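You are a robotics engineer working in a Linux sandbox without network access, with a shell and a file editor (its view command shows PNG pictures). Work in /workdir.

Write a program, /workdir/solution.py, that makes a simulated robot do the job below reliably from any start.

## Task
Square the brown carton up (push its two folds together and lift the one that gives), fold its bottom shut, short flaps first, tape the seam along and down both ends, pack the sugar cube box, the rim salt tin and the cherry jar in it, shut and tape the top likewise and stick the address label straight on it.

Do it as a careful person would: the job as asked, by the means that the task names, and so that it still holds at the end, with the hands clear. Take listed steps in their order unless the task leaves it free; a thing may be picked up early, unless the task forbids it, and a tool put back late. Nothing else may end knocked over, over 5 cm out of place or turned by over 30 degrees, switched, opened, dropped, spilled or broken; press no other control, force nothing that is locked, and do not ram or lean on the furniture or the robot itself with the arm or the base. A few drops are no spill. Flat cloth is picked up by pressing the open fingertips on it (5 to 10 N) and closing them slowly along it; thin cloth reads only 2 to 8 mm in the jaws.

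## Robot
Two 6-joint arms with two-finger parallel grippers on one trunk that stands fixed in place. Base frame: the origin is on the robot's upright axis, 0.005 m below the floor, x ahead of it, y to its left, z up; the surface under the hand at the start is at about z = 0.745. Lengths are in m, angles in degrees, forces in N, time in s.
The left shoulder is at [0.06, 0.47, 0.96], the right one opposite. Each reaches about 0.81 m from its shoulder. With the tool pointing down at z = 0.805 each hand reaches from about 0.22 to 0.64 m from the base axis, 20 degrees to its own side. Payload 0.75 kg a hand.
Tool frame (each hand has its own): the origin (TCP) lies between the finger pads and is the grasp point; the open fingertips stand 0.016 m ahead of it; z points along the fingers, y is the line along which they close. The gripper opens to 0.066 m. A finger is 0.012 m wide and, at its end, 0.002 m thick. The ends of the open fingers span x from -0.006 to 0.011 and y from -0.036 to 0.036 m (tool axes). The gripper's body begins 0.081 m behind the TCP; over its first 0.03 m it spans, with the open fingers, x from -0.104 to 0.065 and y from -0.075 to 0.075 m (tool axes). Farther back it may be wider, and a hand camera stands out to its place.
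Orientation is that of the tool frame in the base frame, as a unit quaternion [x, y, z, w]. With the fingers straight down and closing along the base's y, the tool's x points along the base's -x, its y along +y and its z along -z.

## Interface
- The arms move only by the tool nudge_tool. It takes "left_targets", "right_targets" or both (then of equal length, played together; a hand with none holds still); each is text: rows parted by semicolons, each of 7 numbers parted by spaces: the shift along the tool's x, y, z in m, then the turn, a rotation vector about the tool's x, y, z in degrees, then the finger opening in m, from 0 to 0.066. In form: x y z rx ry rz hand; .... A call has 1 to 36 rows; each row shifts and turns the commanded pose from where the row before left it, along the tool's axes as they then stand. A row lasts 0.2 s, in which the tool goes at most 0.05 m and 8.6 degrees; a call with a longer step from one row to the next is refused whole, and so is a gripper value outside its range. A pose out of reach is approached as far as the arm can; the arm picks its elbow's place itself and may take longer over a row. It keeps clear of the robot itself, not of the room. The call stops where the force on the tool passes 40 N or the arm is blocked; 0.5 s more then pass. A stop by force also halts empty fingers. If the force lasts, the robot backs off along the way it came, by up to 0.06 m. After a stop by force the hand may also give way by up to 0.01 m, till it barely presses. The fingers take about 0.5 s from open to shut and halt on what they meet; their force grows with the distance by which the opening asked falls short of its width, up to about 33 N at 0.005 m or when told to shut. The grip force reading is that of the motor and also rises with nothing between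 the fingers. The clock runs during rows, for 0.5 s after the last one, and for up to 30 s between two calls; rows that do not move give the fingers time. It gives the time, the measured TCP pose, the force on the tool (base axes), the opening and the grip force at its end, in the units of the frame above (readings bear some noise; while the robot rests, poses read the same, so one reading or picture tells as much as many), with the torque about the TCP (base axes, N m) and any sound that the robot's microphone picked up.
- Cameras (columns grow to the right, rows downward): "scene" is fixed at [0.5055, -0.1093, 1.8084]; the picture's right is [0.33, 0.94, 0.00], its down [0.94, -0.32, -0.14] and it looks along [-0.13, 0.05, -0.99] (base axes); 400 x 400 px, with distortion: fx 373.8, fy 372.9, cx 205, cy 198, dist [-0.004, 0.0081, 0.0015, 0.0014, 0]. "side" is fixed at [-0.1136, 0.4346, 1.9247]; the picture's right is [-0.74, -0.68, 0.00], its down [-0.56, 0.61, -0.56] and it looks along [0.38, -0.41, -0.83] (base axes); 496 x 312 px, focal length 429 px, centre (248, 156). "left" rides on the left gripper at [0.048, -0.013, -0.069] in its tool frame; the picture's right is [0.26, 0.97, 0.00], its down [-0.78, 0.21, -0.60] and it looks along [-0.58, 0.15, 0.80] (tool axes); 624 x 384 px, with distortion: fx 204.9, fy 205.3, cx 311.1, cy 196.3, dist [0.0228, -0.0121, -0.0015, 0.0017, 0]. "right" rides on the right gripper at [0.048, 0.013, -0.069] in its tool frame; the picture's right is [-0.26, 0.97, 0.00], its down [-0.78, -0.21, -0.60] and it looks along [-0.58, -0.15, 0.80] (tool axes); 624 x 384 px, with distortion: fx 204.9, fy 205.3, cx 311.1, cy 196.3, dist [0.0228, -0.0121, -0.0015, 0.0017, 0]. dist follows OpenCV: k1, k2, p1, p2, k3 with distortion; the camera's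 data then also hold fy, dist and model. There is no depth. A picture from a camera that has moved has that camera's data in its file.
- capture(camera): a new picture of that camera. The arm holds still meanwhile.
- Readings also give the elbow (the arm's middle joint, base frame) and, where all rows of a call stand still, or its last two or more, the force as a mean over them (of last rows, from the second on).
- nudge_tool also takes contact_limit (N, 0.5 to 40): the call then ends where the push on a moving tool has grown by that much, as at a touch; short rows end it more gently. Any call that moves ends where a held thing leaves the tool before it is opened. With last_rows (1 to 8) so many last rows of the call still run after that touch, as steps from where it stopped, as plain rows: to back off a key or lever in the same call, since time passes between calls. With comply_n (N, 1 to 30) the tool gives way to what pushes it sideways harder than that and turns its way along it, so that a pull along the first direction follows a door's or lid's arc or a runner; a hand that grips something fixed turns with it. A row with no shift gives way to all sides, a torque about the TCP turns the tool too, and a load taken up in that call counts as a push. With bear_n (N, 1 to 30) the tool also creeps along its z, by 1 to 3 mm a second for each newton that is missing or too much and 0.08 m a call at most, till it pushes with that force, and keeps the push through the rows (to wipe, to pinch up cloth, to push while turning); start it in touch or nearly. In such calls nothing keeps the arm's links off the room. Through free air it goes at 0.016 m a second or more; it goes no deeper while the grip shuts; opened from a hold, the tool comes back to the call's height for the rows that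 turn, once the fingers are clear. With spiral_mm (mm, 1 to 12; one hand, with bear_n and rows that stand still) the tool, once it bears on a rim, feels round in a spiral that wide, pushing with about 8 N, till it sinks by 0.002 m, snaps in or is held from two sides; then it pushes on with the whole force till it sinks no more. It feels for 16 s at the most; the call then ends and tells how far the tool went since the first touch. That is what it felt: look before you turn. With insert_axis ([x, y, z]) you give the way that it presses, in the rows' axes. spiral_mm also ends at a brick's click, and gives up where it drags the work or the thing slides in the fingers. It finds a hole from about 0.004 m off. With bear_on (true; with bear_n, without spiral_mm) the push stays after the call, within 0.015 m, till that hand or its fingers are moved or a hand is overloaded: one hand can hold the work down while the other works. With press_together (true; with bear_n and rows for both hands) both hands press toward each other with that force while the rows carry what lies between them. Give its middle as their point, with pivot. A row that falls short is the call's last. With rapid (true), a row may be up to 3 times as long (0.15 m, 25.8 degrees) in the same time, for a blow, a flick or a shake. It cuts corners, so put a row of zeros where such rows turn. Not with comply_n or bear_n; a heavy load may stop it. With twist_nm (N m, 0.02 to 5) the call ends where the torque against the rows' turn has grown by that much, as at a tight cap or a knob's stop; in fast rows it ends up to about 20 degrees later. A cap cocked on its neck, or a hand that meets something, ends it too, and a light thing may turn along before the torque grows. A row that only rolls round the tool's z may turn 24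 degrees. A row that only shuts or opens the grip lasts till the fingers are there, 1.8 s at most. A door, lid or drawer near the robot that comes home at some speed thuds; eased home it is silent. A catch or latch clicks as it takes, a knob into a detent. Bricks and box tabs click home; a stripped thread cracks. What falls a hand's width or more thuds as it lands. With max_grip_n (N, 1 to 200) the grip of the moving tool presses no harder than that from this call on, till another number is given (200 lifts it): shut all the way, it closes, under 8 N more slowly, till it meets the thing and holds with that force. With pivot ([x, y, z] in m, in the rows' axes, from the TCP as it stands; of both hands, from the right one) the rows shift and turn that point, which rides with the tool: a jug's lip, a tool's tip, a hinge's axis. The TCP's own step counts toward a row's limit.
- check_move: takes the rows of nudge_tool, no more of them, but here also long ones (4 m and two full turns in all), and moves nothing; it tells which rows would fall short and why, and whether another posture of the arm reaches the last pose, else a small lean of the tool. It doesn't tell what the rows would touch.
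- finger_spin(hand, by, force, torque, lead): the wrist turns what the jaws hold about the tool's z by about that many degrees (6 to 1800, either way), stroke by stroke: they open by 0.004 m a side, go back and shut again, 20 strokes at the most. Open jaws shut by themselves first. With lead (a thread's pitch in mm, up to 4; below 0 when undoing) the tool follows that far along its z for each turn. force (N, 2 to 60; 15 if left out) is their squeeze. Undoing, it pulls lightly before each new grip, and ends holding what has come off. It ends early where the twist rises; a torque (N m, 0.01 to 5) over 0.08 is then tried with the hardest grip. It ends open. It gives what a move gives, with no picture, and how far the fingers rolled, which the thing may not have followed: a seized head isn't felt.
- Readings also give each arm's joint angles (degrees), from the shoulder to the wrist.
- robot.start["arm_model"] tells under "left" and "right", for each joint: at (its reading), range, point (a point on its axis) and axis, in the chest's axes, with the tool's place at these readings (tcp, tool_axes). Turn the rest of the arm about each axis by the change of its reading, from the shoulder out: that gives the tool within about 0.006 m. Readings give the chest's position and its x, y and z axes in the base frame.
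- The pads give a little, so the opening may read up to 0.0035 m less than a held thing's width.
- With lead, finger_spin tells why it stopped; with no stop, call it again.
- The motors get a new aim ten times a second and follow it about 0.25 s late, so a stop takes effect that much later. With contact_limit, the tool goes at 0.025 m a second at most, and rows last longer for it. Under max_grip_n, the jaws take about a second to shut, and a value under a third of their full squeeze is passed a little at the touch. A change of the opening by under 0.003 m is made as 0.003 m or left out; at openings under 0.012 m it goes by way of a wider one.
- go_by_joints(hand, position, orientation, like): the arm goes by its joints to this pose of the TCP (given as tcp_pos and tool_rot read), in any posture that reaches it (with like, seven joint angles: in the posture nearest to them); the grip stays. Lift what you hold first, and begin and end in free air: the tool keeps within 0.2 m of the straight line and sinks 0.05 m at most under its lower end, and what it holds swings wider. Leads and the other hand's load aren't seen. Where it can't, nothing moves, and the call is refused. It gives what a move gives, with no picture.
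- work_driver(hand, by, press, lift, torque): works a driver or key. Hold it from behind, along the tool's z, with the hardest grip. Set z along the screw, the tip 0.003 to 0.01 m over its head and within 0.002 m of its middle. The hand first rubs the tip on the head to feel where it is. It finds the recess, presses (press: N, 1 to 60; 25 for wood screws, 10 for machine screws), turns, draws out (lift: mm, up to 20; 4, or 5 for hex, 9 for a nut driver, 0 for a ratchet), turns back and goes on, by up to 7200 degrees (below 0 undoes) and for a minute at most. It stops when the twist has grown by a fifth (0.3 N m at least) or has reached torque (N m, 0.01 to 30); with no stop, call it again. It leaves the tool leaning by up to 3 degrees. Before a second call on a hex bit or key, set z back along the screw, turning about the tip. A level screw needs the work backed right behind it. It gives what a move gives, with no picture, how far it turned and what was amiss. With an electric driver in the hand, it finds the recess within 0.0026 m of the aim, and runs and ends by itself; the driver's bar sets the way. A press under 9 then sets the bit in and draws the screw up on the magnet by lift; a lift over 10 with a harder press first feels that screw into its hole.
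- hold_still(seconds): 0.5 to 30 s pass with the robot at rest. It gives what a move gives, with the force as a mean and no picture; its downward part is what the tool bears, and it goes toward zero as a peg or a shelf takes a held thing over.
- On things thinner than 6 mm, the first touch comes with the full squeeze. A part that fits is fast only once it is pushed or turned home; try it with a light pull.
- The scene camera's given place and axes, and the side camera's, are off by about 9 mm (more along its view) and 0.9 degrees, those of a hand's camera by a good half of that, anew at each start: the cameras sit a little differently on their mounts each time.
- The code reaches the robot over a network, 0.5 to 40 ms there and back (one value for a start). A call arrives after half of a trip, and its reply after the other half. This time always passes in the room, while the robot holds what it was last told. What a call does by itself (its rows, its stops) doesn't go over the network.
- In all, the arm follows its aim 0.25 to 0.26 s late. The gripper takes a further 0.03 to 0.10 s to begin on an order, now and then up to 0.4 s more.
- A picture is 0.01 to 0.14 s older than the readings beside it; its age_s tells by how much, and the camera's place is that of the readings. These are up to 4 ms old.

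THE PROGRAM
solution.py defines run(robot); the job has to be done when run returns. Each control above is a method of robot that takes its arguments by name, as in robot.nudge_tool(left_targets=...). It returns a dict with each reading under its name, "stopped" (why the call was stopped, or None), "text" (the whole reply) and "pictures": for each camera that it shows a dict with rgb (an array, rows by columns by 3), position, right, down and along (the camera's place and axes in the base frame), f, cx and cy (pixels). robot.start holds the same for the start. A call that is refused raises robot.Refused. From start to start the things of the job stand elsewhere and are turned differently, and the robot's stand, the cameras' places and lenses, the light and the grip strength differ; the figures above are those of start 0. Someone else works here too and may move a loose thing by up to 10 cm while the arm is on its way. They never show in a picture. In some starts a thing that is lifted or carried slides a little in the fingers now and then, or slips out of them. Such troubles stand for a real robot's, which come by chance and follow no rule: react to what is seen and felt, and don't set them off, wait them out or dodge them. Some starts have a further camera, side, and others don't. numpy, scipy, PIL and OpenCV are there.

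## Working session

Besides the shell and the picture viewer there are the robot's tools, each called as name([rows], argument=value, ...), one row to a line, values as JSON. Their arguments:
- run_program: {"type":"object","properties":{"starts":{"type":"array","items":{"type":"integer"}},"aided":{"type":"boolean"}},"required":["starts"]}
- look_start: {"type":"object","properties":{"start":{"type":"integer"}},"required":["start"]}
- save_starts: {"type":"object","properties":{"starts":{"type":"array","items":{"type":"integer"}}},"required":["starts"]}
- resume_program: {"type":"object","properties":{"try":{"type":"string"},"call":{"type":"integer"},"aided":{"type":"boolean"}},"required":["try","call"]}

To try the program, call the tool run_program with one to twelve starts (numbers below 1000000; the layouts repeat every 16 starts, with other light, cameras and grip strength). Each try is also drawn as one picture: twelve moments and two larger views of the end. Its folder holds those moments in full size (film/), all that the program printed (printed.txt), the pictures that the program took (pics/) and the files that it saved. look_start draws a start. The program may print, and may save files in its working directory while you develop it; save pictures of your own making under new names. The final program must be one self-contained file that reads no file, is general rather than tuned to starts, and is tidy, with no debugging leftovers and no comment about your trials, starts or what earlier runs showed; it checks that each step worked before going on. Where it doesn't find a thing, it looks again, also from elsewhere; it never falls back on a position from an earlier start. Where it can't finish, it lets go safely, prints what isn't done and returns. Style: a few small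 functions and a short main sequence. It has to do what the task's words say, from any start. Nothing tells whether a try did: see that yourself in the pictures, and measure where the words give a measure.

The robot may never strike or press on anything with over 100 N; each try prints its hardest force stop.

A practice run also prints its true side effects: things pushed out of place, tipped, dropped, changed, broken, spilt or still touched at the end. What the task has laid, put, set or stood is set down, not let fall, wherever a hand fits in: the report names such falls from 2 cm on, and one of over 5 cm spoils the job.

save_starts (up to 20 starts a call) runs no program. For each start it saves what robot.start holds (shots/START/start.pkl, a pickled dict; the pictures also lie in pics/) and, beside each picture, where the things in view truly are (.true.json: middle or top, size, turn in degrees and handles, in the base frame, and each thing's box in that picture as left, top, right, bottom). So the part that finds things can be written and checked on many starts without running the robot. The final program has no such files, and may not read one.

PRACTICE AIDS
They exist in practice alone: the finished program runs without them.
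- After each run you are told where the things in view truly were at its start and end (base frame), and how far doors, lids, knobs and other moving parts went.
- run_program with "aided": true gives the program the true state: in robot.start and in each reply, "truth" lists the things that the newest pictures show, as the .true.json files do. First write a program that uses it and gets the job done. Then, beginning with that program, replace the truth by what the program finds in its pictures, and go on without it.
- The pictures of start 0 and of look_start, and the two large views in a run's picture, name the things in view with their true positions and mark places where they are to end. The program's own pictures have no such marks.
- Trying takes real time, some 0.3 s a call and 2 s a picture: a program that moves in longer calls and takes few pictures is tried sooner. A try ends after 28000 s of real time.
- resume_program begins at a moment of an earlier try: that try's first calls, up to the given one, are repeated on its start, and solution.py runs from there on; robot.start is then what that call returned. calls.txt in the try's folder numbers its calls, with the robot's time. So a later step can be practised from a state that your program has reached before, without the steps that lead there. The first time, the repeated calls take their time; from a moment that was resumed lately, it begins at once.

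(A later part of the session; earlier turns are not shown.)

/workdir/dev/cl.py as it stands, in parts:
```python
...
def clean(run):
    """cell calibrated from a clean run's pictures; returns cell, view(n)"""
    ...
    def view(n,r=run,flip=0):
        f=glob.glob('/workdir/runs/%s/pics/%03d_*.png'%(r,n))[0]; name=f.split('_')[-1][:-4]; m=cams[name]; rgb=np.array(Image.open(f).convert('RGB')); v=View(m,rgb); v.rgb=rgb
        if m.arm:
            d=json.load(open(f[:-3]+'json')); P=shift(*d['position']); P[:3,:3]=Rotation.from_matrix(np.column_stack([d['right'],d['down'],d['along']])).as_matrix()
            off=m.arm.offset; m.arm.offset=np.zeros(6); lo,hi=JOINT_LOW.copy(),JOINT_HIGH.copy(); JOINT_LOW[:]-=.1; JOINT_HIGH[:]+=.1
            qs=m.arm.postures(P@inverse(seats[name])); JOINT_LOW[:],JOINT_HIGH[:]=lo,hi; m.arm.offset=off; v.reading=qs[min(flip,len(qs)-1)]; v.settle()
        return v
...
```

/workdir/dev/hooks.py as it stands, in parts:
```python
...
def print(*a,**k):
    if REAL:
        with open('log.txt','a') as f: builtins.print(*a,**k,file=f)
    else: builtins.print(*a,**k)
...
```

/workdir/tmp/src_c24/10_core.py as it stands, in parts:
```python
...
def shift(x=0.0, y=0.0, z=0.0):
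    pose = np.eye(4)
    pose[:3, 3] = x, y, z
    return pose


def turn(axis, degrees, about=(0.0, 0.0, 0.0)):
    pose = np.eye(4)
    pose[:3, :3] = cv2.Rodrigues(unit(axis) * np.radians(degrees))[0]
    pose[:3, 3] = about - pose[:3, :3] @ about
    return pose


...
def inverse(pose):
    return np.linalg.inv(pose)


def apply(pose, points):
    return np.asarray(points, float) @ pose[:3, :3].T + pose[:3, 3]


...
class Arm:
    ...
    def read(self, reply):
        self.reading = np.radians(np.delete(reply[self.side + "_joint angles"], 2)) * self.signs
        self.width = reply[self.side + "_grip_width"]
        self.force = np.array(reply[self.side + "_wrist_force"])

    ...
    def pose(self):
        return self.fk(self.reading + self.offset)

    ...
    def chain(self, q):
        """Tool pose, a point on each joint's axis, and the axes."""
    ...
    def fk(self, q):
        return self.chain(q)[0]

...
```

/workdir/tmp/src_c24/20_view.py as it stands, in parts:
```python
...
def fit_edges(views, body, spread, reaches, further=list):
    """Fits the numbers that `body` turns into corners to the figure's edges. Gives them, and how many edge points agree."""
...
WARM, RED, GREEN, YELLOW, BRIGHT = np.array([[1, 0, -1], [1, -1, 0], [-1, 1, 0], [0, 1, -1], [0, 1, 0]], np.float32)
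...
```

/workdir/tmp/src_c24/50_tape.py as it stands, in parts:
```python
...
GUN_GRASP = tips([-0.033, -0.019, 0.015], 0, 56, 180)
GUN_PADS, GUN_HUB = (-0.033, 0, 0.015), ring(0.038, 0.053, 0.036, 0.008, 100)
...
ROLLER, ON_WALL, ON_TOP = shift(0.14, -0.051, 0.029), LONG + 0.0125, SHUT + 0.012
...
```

View /workdir/tmp/v2.png

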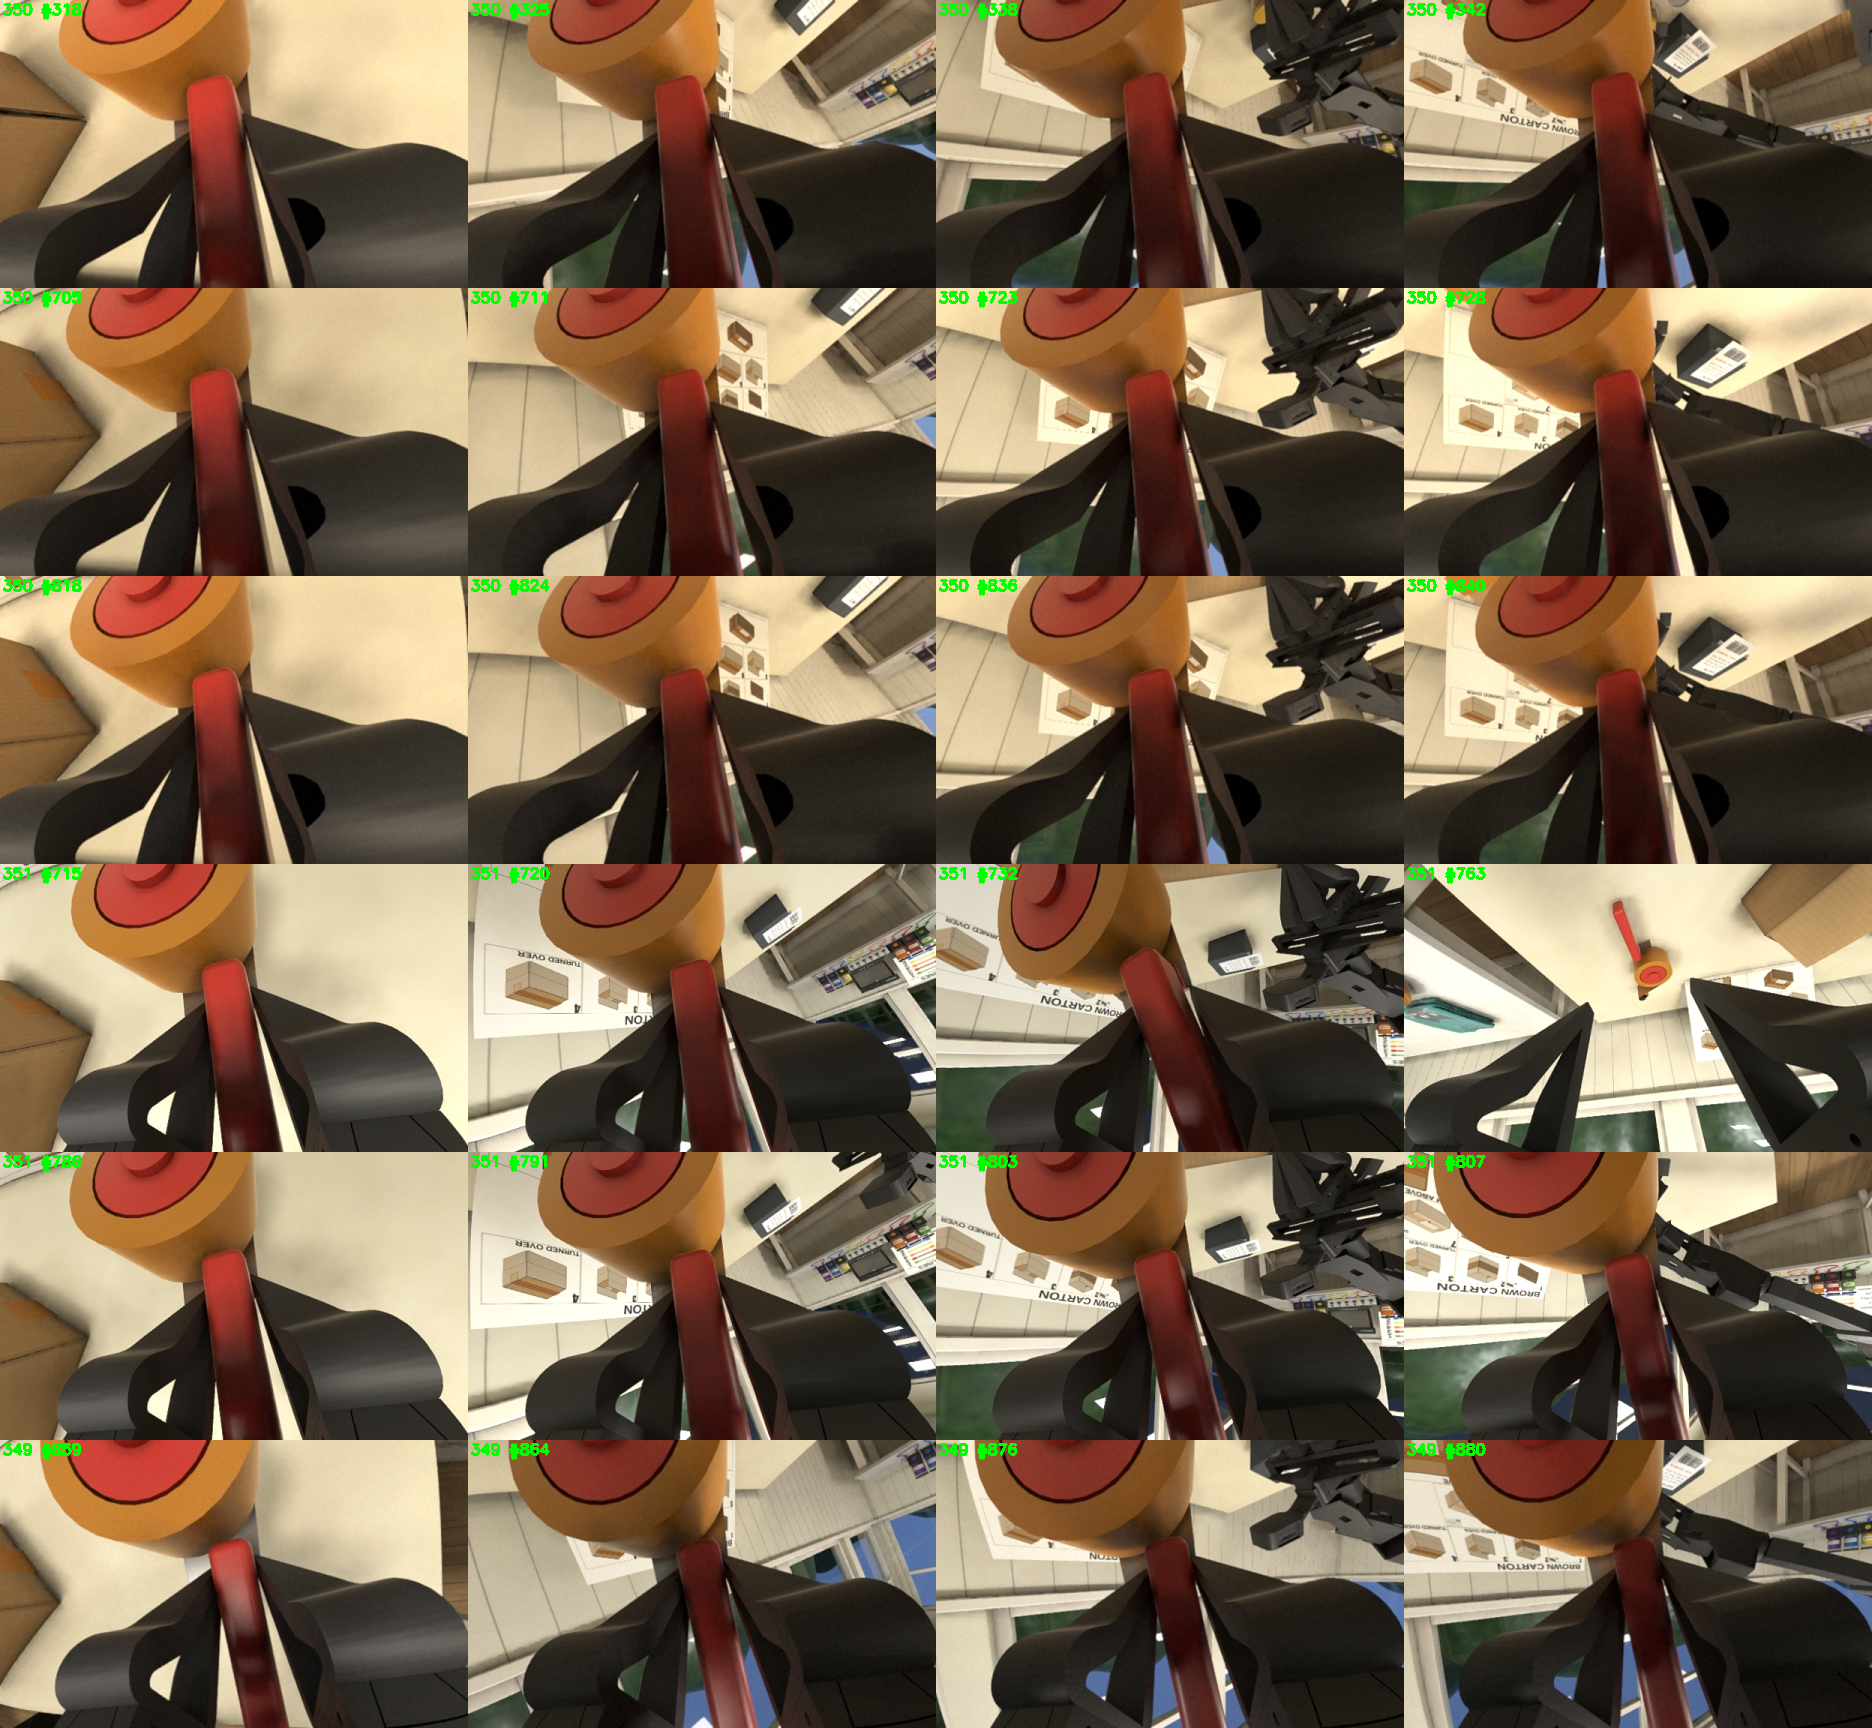

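```bash
cd /workdir && cat > tmp/gs.py <<'E'
import sys
exec(open('/workdir/dev/cl.py').read())
def fit(c,v):
    v.figure=np.clip((v.tone-v.camera.card)@RED/.5,0,1.1); fits=[]
    c.right.reading=v.reading
    P=v.pose@inverse(v.camera.mount) if hasattr(v.camera,'mount') else None
    P=c.right.chain(v.reading+c.right.offset)[0] if P is None else P
    for rough in (-10,0,10,20):
        def seat(n): return inverse(GUN_GRASP)@shift(*n[:3])@turn(Y,rough+n[3],GUN_PADS)
        n,h=fit_edges([v],lambda t:apply(P@seat(t),GUN_HUB),np.array([.01,.004,.01,10]),(36,24,14,8,5,4))
        fits.append((h,np.round(n[:3]*1e3,1),round(rough+n[3],1),np.round(apply(P@seat(n*(1,0,1,1)),ROLLER[:3,3])*1e3)))
    return max(fits,key=lambda f:f[0])
run=sys.argv[1]; c,view=clean(run)
for n in map(int,sys.argv[2:]): print(run,n,*fit(c,view(n)),flush=True)
E
grep -n "class View" -A32 src/20_view.py; grep -n "class Camera" -A25 src/20_view.py; grep -n "def chain" -A16 src/10_core.py
```

```text
23:class View:
24-    """One picture, as logarithms of its colours, and the place it was taken from."""
25-
26-    def __init__(self, camera, rgb):
27-        self.camera = camera
28-        self.tone = np.log(cv2.GaussianBlur(rgb.astype(np.float32), (0, 0), 0.8) + 6)
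29-        self.reading = camera.arm and camera.arm.reading
30-        self.settle()
31-
32-    def settle(self):
33-        """Places the view by what is now known about its camera and arm."""
34-        arm = self.camera.arm
35-        self.pose = arm.fk(self.reading + arm.offset) @ self.camera.seat if arm else self.camera.seat
36-
37-    @cached_property
38-    def figure(self):
39-        """How much each pixel looks like what is sought: card, unless set otherwise. The robot counts as unknown."""
40-        relative = self.tone - self.camera.card
41-        card = np.clip(1 + (relative[..., 0] - relative[..., 2]) / 0.36, -0.1, 1.1)
42-        dark = ((relative[..., 0] < -0.55) & (card < 0.45)).astype(np.uint8)
43-        card[cv2.dilate(cv2.erode(dark, np.ones((5, 5))), np.ones((9, 9))) > 0] = np.nan
44-        return card
45-
46-    def project(self, points):
47-        x, y, z = np.moveaxis((points - self.pose[:3, 3]) @ self.pose[:3, :3], -1, 0)
48-        x, y = np.where(z > 0.01, (x, y), 9) / np.maximum(z, 0.01)
49-        k1, k2, p1, p2, k3 = self.camera.dist
50-        r = np.minimum(x * x + y * y, 4)
51-        gain = 1 + r * (k1 + r * (k2 + r * k3)) + 2 * np.clip(p1 * y + p2 * x, -0.1, 0.1)
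52-        return np.stack([x * gain + p2 * r, y * gain + p1 * r], -1) * self.camera.focal + self.camera.centre
53-
54-
55-def sample(image, pixels):
5:class Camera:
6-    """A camera, its seat (on the tool, or in the room if it has no arm) and the tone in which it shows card."""
7-
8-    def __init__(self, name, start, arm=None):
9-        data = start["pictures"][name]
10-        self.name, self.arm, self.card = name, arm, None
11-        self.focal = np.array([data["f"], data.get("fy", data["f"])])
12-        self.centre = np.array([data["cx"], data["cy"]]) - 0.5
13-        self.dist = np.array(data.get("dist", np.zeros(5)), float)
14-        self.seat = shift(*data["position"])
15-        self.seat[:3, :3] = Rotation.from_matrix(np.column_stack([data["right"], data["down"], data["along"]])).as_matrix()
16-        if arm:
17-            self.seat = inverse(arm.pose) @ self.seat
18-
19-    def look(self, robot):
20-        return View(self, robot.capture(camera=self.name)["pictures"][self.name]["rgb"])
21-
22-
23-class View:
24-    """One picture, as logarithms of its colours, and the place it was taken from."""
25-
26-    def __init__(self, camera, rgb):
27-        self.camera = camera
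28-        self.tone = np.log(cv2.GaussianBlur(rgb.astype(np.float32), (0, 0), 0.8) + 6)
29-        self.reading = camera.arm and camera.arm.reading
30-        self.settle()
212:    def chain(self, q):
213-        """Tool pose, a point on each joint's axis, and the axes."""
214-        waist = spin(2, q[0])
215-        elbow = self.shoulder + waist @ spin(1, q[1]) @ UPPER_ARM
216-        fore = waist @ spin(1, q[1] + q[2] - np.pi / 2)
217-        wrist = elbow + FOREARM * fore[:, 0]
218-        hand = fore @ spin(0, q[3]) @ spin(1, q[4])
219-        pose = shift(*(wrist + HAND * hand[:, 0]))
220-        pose[:3, :3] = hand @ spin(0, q[5]) @ spin(1, np.pi / 2)
221-        points = np.array([self.shoulder, self.shoulder, elbow, wrist, wrist, wrist])
222-        return pose, points, np.array([Z, waist[:, 1], waist[:, 1], fore[:, 0], hand[:, 1], hand[:, 0]])
223-
224-    def fk(self, q):
225-        return self.chain(q)[0]
226-
227-    def balls(self, q):
228-        """Balls that fill the forearm, the hand and its load."""
```

```bash
cd /workdir && cat > tmp/gs.py <<'E'
import sys
exec(open('/workdir/dev/cl.py').read())
def fit(c,v):
    v.figure=np.clip((v.tone-v.camera.card)@RED/.5,0,1.1); fits=[]
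    P=c.right.fk(v.reading+c.right.offset)
    for rough in (-10,0,10,20):
        def seat(n): return inverse(GUN_GRASP)@shift(*n[:3])@turn(Y,rough+n[3],GUN_PADS)
        n,h=fit_edges([v],lambda t:apply(P@seat(t),GUN_HUB),np.array([.01,.004,.01,10]),(36,24,14,8,5,4))
        fits.append((h,np.round(n[:3]*1e3,1),round(rough+n[3],1),np.round(apply(P@seat(n*(1,0,1,1)),ROLLER[:3,3])*1e3)))
    return max(fits,key=lambda f:f[0]),[(round(f[0]),float(f[2])) for f in fits]
if __name__=='__main__':
  run=sys.argv[1]; c,view=clean(run); print(c.carton.pose[2,3])
  for n in map(int,sys.argv[2:]):
    a,b=fit(c,view(n)); print(run,n,*a,b,flush=True)
E
(python3 tmp/gs.py 167_start350 318 325 338 342 705 711 723 728 818 824 836 840 930 936 948 952 1266 1295 > tmp/a.txt 2>&1 & python3 tmp/gs.py 167_start351 284 290 303 307 715 720 732 786 791 803 807 928 933 945 949 979 984 996 1000 1053 1058 1070 1074 > tmp/b.txt 2>&1; wait); cat tmp/a.txt tmp/b.txt; for k in 350 351; do cat shots/$k/pics/000_scene.true.json | head -c 1500; echo; done; diff tmp/src_c21/50_tape.py src/50_tape.py; ls tmp | grep src_c
```

```text
  spot carton 0.89 (0.331 -0.075 -1);0.7385400590758795
167_start350 318 42 [ 5.4 -0.2 -3.7] 19.6 [ 556. -563.  801.] [(42, 19.6), (41, 19.5), (41, 19.7), (41, 19.6)]
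167_start350 325 41 [ 5.4 -0.2 -3.8] 19.4 [ 513. -292. 1007.] [(41, 19.4), (41, 19.4), (41, 19.5), (41, 19.5)]
167_start350 338 40 [ 6.7 -0.7 -4.1] 19.0 [ 443. -224.  952.] [(40, 19.0), (39, 19.0), (39, 19.1), (40, 19.2)]
167_start350 342 39 [ 6.5 -1.  -3.9] 19.0 [311. -97. 950.] [(39, 19.0), (39, 18.9), (39, 19.0), (39, 19.1)]
167_start350 705 47 [ 3.2 -0.3 -5.6] 20.6 [ 558. -576.  799.] [(47, 20.6), (47, 20.7), (47, 20.8), (47, 20.8)]
167_start350 711 46 [ 3.1 -0.3 -5.5] 20.6 [ 488. -330.  924.] [(46, 20.6), (46, 20.7), (46, 20.7), (46, 20.8)]
167_start350 723 44 [ 2.6  0.  -5.3] 20.1 [ 428. -249.  868.] [(44, 20.1), (44, 20.2), (44, 20.2), (44, 20.4)]
167_start350 728 42 [ 2.5 -0.4 -5. ] 20.2 [ 320. -102.  867.] [(42, 20.2), (42, 20.2), (42, 20.2), (42, 20.4)]
167_start350 818 54 [-2.2  0.  -5.8] 21.6 [ 567. -581.  795.] [(54, 21.6), (54, 21.6), (54, 21.6), (54, 21.7)]
167_start350 824 48 [-2.3 -0.3 -5.6] 21.5 [ 492. -332.  925.] [(48, 21.5), (48, 21.5), (48, 21.6), (48, 21.6)]
167_start350 836 48 [-1.7 -0.4 -6.3] 21.4 [ 431. -251.  866.] [(48, 21.4), (48, 21.5), (48, 21.4), (48, 21.5)]
167_start350 840 46 [-1.7 -0.4 -6.3] 21.4 [ 324. -103.  864.] [(46, 21.4), (46, 21.4), (46, 21.4), (46, 21.5)]
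167_start350 930 60 [-3.5 -0.1 -7.6] 23.0 [ 566. -597.  791.] [(60, 23.0), (60, 23.0), (60, 23.0), (60, 23.0)]
167_start350 936 52 [-3.4 -0.1 -7.8] 22.7 [ 492. -333.  926.] [(52, 22.7), (52, 22.7), (52, 22.7), (52, 22.8)]
167_start350 948 52 [-3.  -0.7 -8.1] 22.6 [ 430. -251.  866.] [(52, 22.6), (52, 22.7), (52, 22.7), (51, 22.7)]
167_start350 952 51 [-2.9 -0.6 -8.2] 22.6 [ 324. -105.  866.] [(50, 22.6), (50, 22.6), (51, 22.6), (50, 22.7)]
167_start350 1266 67 [ -2.    0.2 -12.3] 24.5 [ 564. -633.  786.] [(67, 24.5), (67, 24.6), (67, 24.7), (67, 24.7)]
167_start350 1295 59 [ -6.7   0.4 -12.1] 15.7 [ 574. -629.  811.] [(59, 15.7), (59, 15.8), (59, 15.8), (59, 15.8)]
  spot carton 0.81 (0.393 -0.121 -4);0.7465235912402773
167_start351 284 60 [-1.5  0.3 -0.4] 18.8 [ 586. -597.  812.] [(60, 18.8), (60, 18.7), (60, 18.8), (60, 18.8)]
167_start351 290 59 [-1.4  0.3 -0.4] 18.7 [ 527. -294. 1012.] [(59, 18.7), (59, 18.7), (59, 18.7), (59, 18.7)]
167_start351 303 57 [ 0.7 -0.2 -1.2] 18.0 [ 459. -227.  958.] [(57, 18.0), (57, 17.9), (57, 17.9), (57, 17.9)]
167_start351 307 57 [ 0.5 -0.2 -1. ] 18.0 [329. -98. 958.] [(57, 18.0), (57, 17.9), (57, 18.0), (57, 18.0)]
167_start351 715 52 [ 1.9 -0.2  2.3] 16.9 [ 594. -608.  815.] [(52, 16.9), (52, 16.9), (52, 16.9), (52, 17.0)]
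167_start351 720 52 [ 1.8 -0.4  2.5] 17.0 [ 542. -290.  925.] [(52, 17.0), (52, 17.1), (52, 17.0), (52, 17.1)]
167_start351 732 22 [-13.5   2.2   5. ] 9.6 [ 471. -243.  890.] [(14, -22.1), (22, 9.6), (22, 9.6), (15, -13.4)]
167_start351 786 52 [0.7 0.  2.9] 16.7 [ 614. -618.  814.] [(52, 16.7), (52, 16.8), (52, 16.7), (52, 16.8)]
167_start351 791 52 [ 0.5 -0.2  3.2] 16.7 [ 542. -291.  923.] [(52, 16.7), (52, 16.7), (52, 16.7), (52, 16.7)]
167_start351 803 49 [ 4.2  7.5 -0.1] 9.9 [ 468. -235.  867.] [(49, 9.9), (48, 9.9), (48, 9.9), (48, 10.0)]
167_start351 807 41 [4.  1.  3.9] 3.0 [ 332. -105.  872.] [(41, 3.0), (41, 3.1), (41, 3.1), (41, 3.1)]
167_start351 928 47 [ 3.2 -0.3  4.4] 15.6 [ 626. -623.  819.] [(47, 15.6), (47, 15.6), (47, 15.6), (47, 15.7)]
167_start351 933 47 [ 3.3 -0.3  4.5] 15.5 [ 530. -300.  921.] [(47, 15.5), (47, 15.5), (47, 15.5), (47, 15.6)]
167_start351 945 23 [-12.9   3.1   7.8] 9.6 [ 458. -238.  890.] [(15, -21.0), (23, 9.6), (22, 10.2), (17, -12.5)]
167_start351 949 27 [ 3.9  0.4 14.6] -22.5 [ 270. -161.  881.] [(27, -22.5), (27, -22.9), (26, -22.0), (27, -21.6)]
167_start351 979 51 [ 0.7 -0.2  4.1] 16.1 [ 626. -636.  816.] [(51, 16.1), (51, 16.0), (51, 16.1), (50, 16.1)]
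167_start351 984 51 [ 0.4 -0.5  4.5] 16.2 [ 533. -299.  923.] [(51, 16.2), (50, 16.1), (50, 16.1), (50, 16.1)]
167_start351 996 23 [-17.8   2.    5.7] 8.0 [ 458. -246.  888.] [(15, -22.5), (23, 8.0), (23, 9.1), (17, -13.3)]
167_start351 1000 0 [0. 0. 0.] -10.0 [ 304. -130.  852.] [(0, -10.0), (0, 0.0), (0, 10.0), (0, 20.0)]
167_start351 1053 50 [ 2.7 -0.2  2.5] 16.6 [ 649. -640.  816.] [(50, 16.6), (50, 16.6), (50, 16.7), (50, 16.7)]
167_start351 1058 55 [ 2.2  0.  -0.5] 18.2 [ 529. -287.  919.] [(55, 18.2), (55, 18.2), (55, 18.2), (55, 18.2)]
167_start351 1070 24 [-16.    1.7   3.7] 11.0 [ 451. -239.  888.] [(17, -19.7), (17, -16.4), (24, 11.0), (24, 11.3)]
167_start351 1074 0 [0. 0. 0.] -10.0 [ 290. -126.  856.] [(0, -10.0), (0, 0.0), (0, 10.0), (0, 20.0)]
{"time_s": 0.0, "things": [{"name": "brown carton", "centre": [0.339, -0.093, 0.74], "size": [0.24, 0.111, 0.004], "yaw": -91.0, "tilt": 0, "foot_top_z": [0.738, 0.742]}, {"name": "sugar cube box", "centre": [0.24, 0.155, 0.755], "size": [0.09, 0.05, 0.034], "yaw": -91.0, "tilt": 0, "foot_top_z": [0.738, 0.772], "box": [85, 233, 131, 261]}, {"name": "brown carton inside", "top": [0.289, -0.092, 0.827], "size": [0.228, 0.158], "yaw": -91.0}, {"name": "rim salt tin", "centre": [0.388, 0.073, 0.755], "size": [0.054, 0.054, 0.034], "yaw": -108.0, "tilt": 0, "foot_top_z": [0.738, 0.772], "box": [138, 174, 163, 201]}, {"name": "cherry jar", "centre": [0.471, 0.057, 0.768], "size": [0.05, 0.048, 0.06], "yaw": 162.0, "tilt": 0, "foot_top_z": [0.738, 0.798], "box": [149, 139, 171, 167]}, {"name": "address label", "centre": [0.451, 0.179, 0.813], "size": [0.076, 0.114, 0.0], "yaw": -91.0, "tilt": 0, "foot_top_z": [0.813, 0.814], "box": [84, 133, 121, 174]}, {"name": "label feeder", "centre": [0.477, 0.179, 0.776], "size": [0.12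, 0.118, 0.075], "yaw": -91.0, "tilt": 0, "foot_top_z": [0.738, 0.813], "box": [77, 121, 139, 175]}, {"name": "brown carton left wall", "centre": [0.34, -0.058, 0.747], "moves": "turns", "axis": [-1.0, 0.03, 0.0], "pivot": [0.338, -0.143, 0.748], "now": 2.0, "shut_open": [90.0, 0.0], "box": [167, 187, 243, 235]}, {"name": "brown carton left bottom flap", "centre": [0.245, -0.055, 0.747], "handles": [[0.209, -0.082, 0.748]], "moves": "turns", "axis": [-0.03, -1.0,
{"time_s": 0.0, "things": [{"name": "brown carton", "centre": [0.398, -0.13, 0.748], "size": [0.24, 0.111, 0.004], "yaw": -97.0, "tilt": 0, "foot_top_z": [0.746, 0.749]}, {"name": "sugar cube box", "centre": [0.557, 0.156, 0.763], "size": [0.09, 0.05, 0.034], "yaw": 112.0, "tilt": 0, "foot_top_z": [0.746, 0.78], "box": [103, 257, 136, 298]}, {"name": "brown carton inside", "top": [0.349, -0.124, 0.834], "size": [0.228, 0.158], "yaw": -97.0}, {"name": "rim salt tin", "centre": [0.571, 0.014, 0.763], "size": [0.054, 0.054, 0.034], "yaw": -62.0, "tilt": 0, "foot_top_z": [0.746, 0.78], "box": [142, 222, 164, 244]}, {"name": "cherry jar", "centre": [0.415, 0.119, 0.776], "size": [0.05, 0.048, 0.06], "yaw": 146.0, "tilt": 0, "foot_top_z": [0.746, 0.806], "box": [159, 294, 180, 314]}, {"name": "address label", "centre": [0.661, 0.15, 0.821], "size": [0.076, 0.114, 0.0], "yaw": -109.0, "tilt": 0, "foot_top_z": [0.82, 0.822], "box": [63, 220, 110, 274]}, {"name": "brown carton left bottom flap", "centre": [0.308, -0.084, 0.755], "handles": [[0.27, -0.107, 0.755]], "moves": "turns", "axis": [-0.12, -0.99, 0.03], "pivot": [0.351, -0.089, 0.755], "now": 0.0, "shut_open": [90.0, 0.0], "box": [218, 238, 284, 305]}, {"name": "brown carton front bottom flap", "centre": [0.3, -0.118, 0.748], "handles": [[0.27, -0.075, 0.748]], "moves":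 "turns", "axis": [0.12, 0.99, 0.0], "pivot": [0.343, -0.124, 0.748], "now": 0.0, "shut_open": [90.0, 0.0], "box": [224, 238, 285, 306]}, {"name": "brown carton
src_c12
src_c13
src_c14
src_c15
src_c16
src_c17
src_c18
src_c19
src_c20
src_c22
src_c23
src_c24diff: tmp/src_c21/50_tape.py: No such file or directory
```

```bash
cd /workdir && sed -n '160,470p' src/10_core.py
```

```text
                     [[c, -s, 0], [s, c, 0], [0, 0, 1]]][axis])


def same_bend(q, other):
    """Whether two postures have the wrist clearly bent the same way."""
    return q[4] * other[4] > 0.05


class Arm:
    """Kinematics and servo model of one arm. Joint angles are true ones: reading plus offset.

    Its load is a mass and balls (x, y, z, radius) in the tool's frame, the first at the centre of gravity."""

    def __init__(self, side, start):
        self.side = side
        self.signs = np.array([-1, 1, 1, -1, 1, -1]) if side == "left" else np.ones(6)
        self.shoulder = np.add(start["chest position"], start["arm_model"][side]["point"][1])
        self.offset = np.zeros(6)
        self.load, self.cargo, self.held, self.taken = NO_LOAD, None, None, None
        self.grip = OPEN
        self.read(start)
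        self.restart()

    def read(self, reply):
        self.reading = np.radians(np.delete(reply[self.side + "_joint angles"], 2)) * self.signs
        self.width = reply[self.side + "_grip_width"]
        self.force = np.array(reply[self.side + "_wrist_force"])

    def restart(self):
        self.sent, self.goal = self.fk(self.reading), self.reading.copy()
        self.drift, self.push = np.zeros(6), np.zeros(3)

    @property
    def q(self):
        return self.goal + self.offset

    @property
    def aim(self):
        return self.fk(self.q)

    @property
    def pose(self):
        return self.fk(self.reading + self.offset)

    @property
    def lag(self):
        return (self.aim - self.pose)[:3, 3]

    @property
    def lost_load(self):
        return self.load is not NO_LOAD and self.width < self.grip + 0.005

    def chain(self, q):
        """Tool pose, a point on each joint's axis, and the axes."""
        waist = spin(2, q[0])
        elbow = self.shoulder + waist @ spin(1, q[1]) @ UPPER_ARM
        fore = waist @ spin(1, q[1] + q[2] - np.pi / 2)
        wrist = elbow + FOREARM * fore[:, 0]
        hand = fore @ spin(0, q[3]) @ spin(1, q[4])
        pose = shift(*(wrist + HAND * hand[:, 0]))
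        pose[:3, :3] = hand @ spin(0, q[5]) @ spin(1, np.pi / 2)
        points = np.array([self.shoulder, self.shoulder, elbow, wrist, wrist, wrist])
        return pose, points, np.array([Z, waist[:, 1], waist[:, 1], fore[:, 0], hand[:, 1], hand[:, 0]])

    def fk(self, q):
        return self.chain(q)[0]

    def balls(self, q):
        """Balls that fill the forearm, the hand and its load."""
        pose, points, _ = self.chain(q)
        finger = FINGER_BALLS + (0, self.grip / 2, 0, 0)
        balls = np.vstack([finger, finger * (1, -1, 1, 1), HAND_BALLS, self.load[1]])
        forearm = np.linspace(points[3], points[2], 8)[1:5]
        return np.r_[np.c_[apply(pose, balls[:, :3]), balls[:, 3]], np.c_[forearm, [0.028] * 4]]

    def leeway(self, path):
        """About how far the hand could stray from a path before a joint reached its end or the wrist came straight."""
        q = np.array(path) - self.offset
        bend = np.min(q[:, 4] * np.sign(q[0, 4])) - 0.06
        return min(0.2 * np.min([q - JOINT_LOW, JOINT_HIGH - q]), 0.2 * bend,
                   1 - np.cos((q[:, 2].min() - JOINT_LOW[2]) / 2))

    def postures(self, pose):
        """The joint angles that give a pose, with the wrist bent either way."""
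        wrist = pose[:3, 3] - HAND * pose[:3, 2] - self.shoulder
        out, span, upper = np.hypot(*wrist[:2]), np.linalg.norm(wrist), np.linalg.norm(UPPER_ARM)
        if not 0.1 < span < upper + FOREARM:
            return []
        lean = np.arctan2(out, wrist[2]) - np.arccos((upper ** 2 + span ** 2 - FOREARM ** 2) / (2 * upper * span))
        a, b = np.arctan2(wrist[1], wrist[0]), lean - np.arctan2(UPPER_ARM[0], UPPER_ARM[2])
        c = (np.arctan2(out - upper * np.sin(lean), wrist[2] - upper * np.cos(lean)) - b) % (2 * np.pi)
        m = (spin(2, a) @ spin(1, b + c - np.pi / 2)).T @ pose[:3, :3] @ spin(1, -np.pi / 2)
        both = np.array([[a, b, c, np.arctan2(s * m[1, 0], -s * m[2, 0]), s * np.arccos(np.clip(m[0, 0], -1, 1)),
                          np.arctan2(s * m[0, 1], s * m[0, 2])] for s in (1, -1)])
        return [q for q in both if np.all((q - self.offset > JOINT_LOW) & (q - self.offset < JOINT_HIGH))]

    def ik(self, pose, near=None):
        """The posture for a pose that continues from `near`; None if there is none."""
        near = self.q if near is None else near
        return next((q for q in self.postures(pose) if abs(q[3] - near[3]) < np.pi / 2 and abs(q[5] - near[5]) < 2), None)

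    def follows(self, q, route):
        """Whether the arm can go along the whole route from posture q."""
        for pose in divide([self.fk(q)], [route], 0.05, 12)[0]:
            q = self.ik(pose, q)
            if q is None:
                return False
        return True

    def entry(self, route):
        """The nearest posture from which the whole route can be followed."""
        for q in sorted(self.postures(route[0]), key=lambda q: np.abs(q - self.q).sum()):
            if self.follows(q, route):
                return q
        raise Failed("the %s arm does not reach" % self.side)

    def climb(self, q, height):
        """Postures that take the hand from q straight up to a height, with the wrist held stiff."""
        path = [q]
        for _ in range(25):
            pose, points, axes = self.chain(path[-1])
            rise = min(height - min(pose[2, 3], points[3, 2]), 0.035)
            if rise < 0.005:
                break
            rates = np.cross(axes[:3], pose[:3, 3] - points[:3])
            change = np.linalg.solve(rates @ rates.T + 0.001 * np.eye(3), rates @ Z * rise)
            path.append(np.clip(path[-1] + np.r_[change, 0, 0, 0], JOINT_LOW + self.offset, JOINT_HIGH + self.offset))
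        return path

    def order(self, q):
        """The pose to command so that the joints come to rest at q despite friction and weight."""
        pose, points, axes = self.chain(q)
        elbow, wrist = points[2], points[3]
        links = [(0.79, 0.25 * self.shoulder + 0.75 * elbow, 2), (0.73, 0.38 * elbow + 0.62 * wrist, 3),
                 (0.67, apply(pose, [-0.01, 0, -0.114]), 6)]

        def torque(mass, centre, joints=6):
            return 9.81 * mass * np.sum(np.cross(points - centre, Z) * axes, 1) * (np.arange(6) < joints)

        self.drift = np.clip(self.drift + (q - self.q) / np.radians(0.1), -1, 1)
        self.goal = q - self.offset
        strain = torque(self.load[0], apply(pose, self.load[1][0, :3])) - np.cross(axes, pose[:3, 3] - points) @ self.push
        sag = SAG * sum(torque(*link) for link in links) + strain / STIFFNESS
        return self.fk(np.minimum(self.goal + self.drift * FRICTION - sag, JOINT_HIGH + 0.007))

    def rows(self, order, count):
        """Rows of nudge_tool that take the commanded pose to `order`."""
        start, rows = self.sent, []
        for i in range(count):
            step = inverse(self.sent) @ between(start, order, (i + 1) / count)
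            rows.append(" ".join("%.6f" % v for v in (*step[:3, 3], *np.degrees(rotvec(step)), self.grip)))
            self.sent = self.sent @ step
        return rows


class Rig:
    """Both arms, moved in true base coordinates."""

    def __init__(self, robot):
        self.robot = robot
        self.arms = self.left, self.right = Arm("left", robot.start), Arm("right", robot.start)

    def note(self, reply):
        for arm in self.arms:
            arm.read(reply)
        return reply

    def wait(self):
        self.note(self.robot.hold_still(seconds=0.5))

    def send(self, paths, gently=False, **options):
        """Has the robot run joint paths together, gently in slow, short bursts. False if it stops short."""
        rows, burst = {arm: [] for arm in paths}, 3 if gently else 36
        for i in range(max(map(len, paths.values()))):
            goals = {arm: path[min(i, len(path) - 1)] for arm, path in paths.items()}
            swing = max(np.abs(q - arm.q).max() for arm, q in goals.items()) / np.radians(10)
            orders = {arm: arm.order(q) for arm, q in goals.items()}
            count = 1 + int(max(swing, *(max(np.divide(apart(arm.sent, orders[arm]), (0.049, 8.5))) for arm in paths)))
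            for arm in paths:
                rows[arm] += arm.rows(orders[arm], count * (1 + gently))
        for i in range(0, max(map(len, rows.values())), burst):
            targets = {arm.side + "_targets": ";".join(rows[arm][i:i + burst]) for arm in paths}
            reply = self.note(self.robot.nudge_tool(**targets, **options))
            if reply["stopped"] or "out of reach" in reply["text"]:
                return False
        return True

    def play(self, paths, **options):
        """Runs joint paths together. After a stop, which mere friction can cause, it goes on gently while it gets on."""
        stalls = []
        while not self.send(paths, bool(stalls), **options):
            paths = {arm: paths.get(arm, [arm.q]) for arm in self.arms}
            for arm in self.arms:
                self.resync(arm)
            require(not any(arm.lost_load for arm in paths), "something has slipped out of the fingers")
            headway = max(np.argmin(np.abs(np.subtract(path, arm.q)).sum(1)) for arm, path in paths.items())
            stalls.append(headway < 1 + all(arm.goal[2] > PUSHING_ELBOW for arm in paths))
            require(sum(stalls) < 4, "a move was cut short")
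            paths = {arm: path[min(headway, len(path) - 1):] for arm, path in paths.items()}

    def jump(self, arm, q):
        """Lets the robot find its own way to a posture. False if it finds none."""
        before = arm.goal, arm.drift
        pose = arm.order(q)
        try:
            self.note(self.robot.go_by_joints(hand=arm.side, position=pose[:3, 3].tolist(),
                                              orientation=Rotation.from_matrix(pose[:3, :3]).as_quat().tolist(),
                                              like=np.insert(np.degrees(arm.goal) * arm.signs, 2, 0).tolist()))
        except self.robot.Refused:
            arm.goal, arm.drift = before
            return False
        arm.sent = pose
        return True

    def resync(self, arm):
        """Makes the commanded pose known, where the arm now stands."""
        push = arm.push
        arm.restart()
        self.jump(arm, arm.q)
        if push.any():
            arm.push = push
            self.send({arm: [arm.q]})

    def trace(self, routes, step, degrees):
        """Joint paths that take each tool along straight lines through its list of poses."""
        paths = {arm: [arm.q] for arm in routes}
        for arm, poses in zip(routes, divide([arm.aim for arm in routes], list(routes.values()), step, degrees)):
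            for pose in poses:
                paths[arm].append(arm.ik(pose, paths[arm][-1]))
                if paths[arm][-1] is None:
                    raise Failed("the %s arm does not reach" % arm.side)
        return {arm: path[1:] + path[-1:] for arm, path in paths.items()}

    def move(self, routes, step=0.01, degrees=5.0):
        self.play(self.trace(routes, step, degrees))

    def swing(self, goals, degrees=6.0):
        """Takes each arm to its joint angles by turning all joints evenly."""
        count = 1 + int(max(np.abs(q - arm.q).max() for arm, q in goals.items()) / np.radians(degrees))
        self.play({arm: [*np.linspace(arm.q, q, count + 1)[1:], q] for arm, q in goals.items()})

    def rise(self, *arms, height=CLEAR):
        self.play({arm: arm.climb(arm.q, height) for arm in arms})

    def park(self, arm):
        """Takes a hand out of the other's way."""
        self.rise(arm)
        self.swing({arm: arm.q * (0, 1, 1, 1, 1, 1)})

    def enter(self, routes, height=CLEAR):
        """Brings each hand to the first pose of its route, in a posture that suits all of it."""
        self.descend({arm: arm.entry(route) for arm, route in routes.items()}, height)

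    def descend(self, goals, height=CLEAR):
        """Takes each arm to its joint angles from above."""
        self.rise(*goals, height=height)
        descents = {arm: arm.climb(q, height)[::-1] for arm, q in goals.items()}
        for arm, path in descents.items():
            if same_bend(arm.q, path[0]) or not self.jump(arm, path[0]):
                self.swing({arm: path[0]})
        self.play(descents)

    def settle(self, arm):
        """Makes up for what a hand has come to rest beside its aim."""
        require(arm.lag[2] > -0.015, "the fingers have landed on something")
        self.move({arm: [shift(*arm.lag[:2]) @ arm.aim]})

    def jaws(self, arm, width, force=200):
        arm.grip = width
        self.play({arm: [arm.q] * 3}, max_grip_n=force)

    def bear(self, arm, newtons):
        """Has a hand press down where it stands, until told otherwise."""
        for arm.push in np.linspace(arm.push, -newtons * Z, 3)[1:]:
            self.move({arm: [arm.aim]})
```

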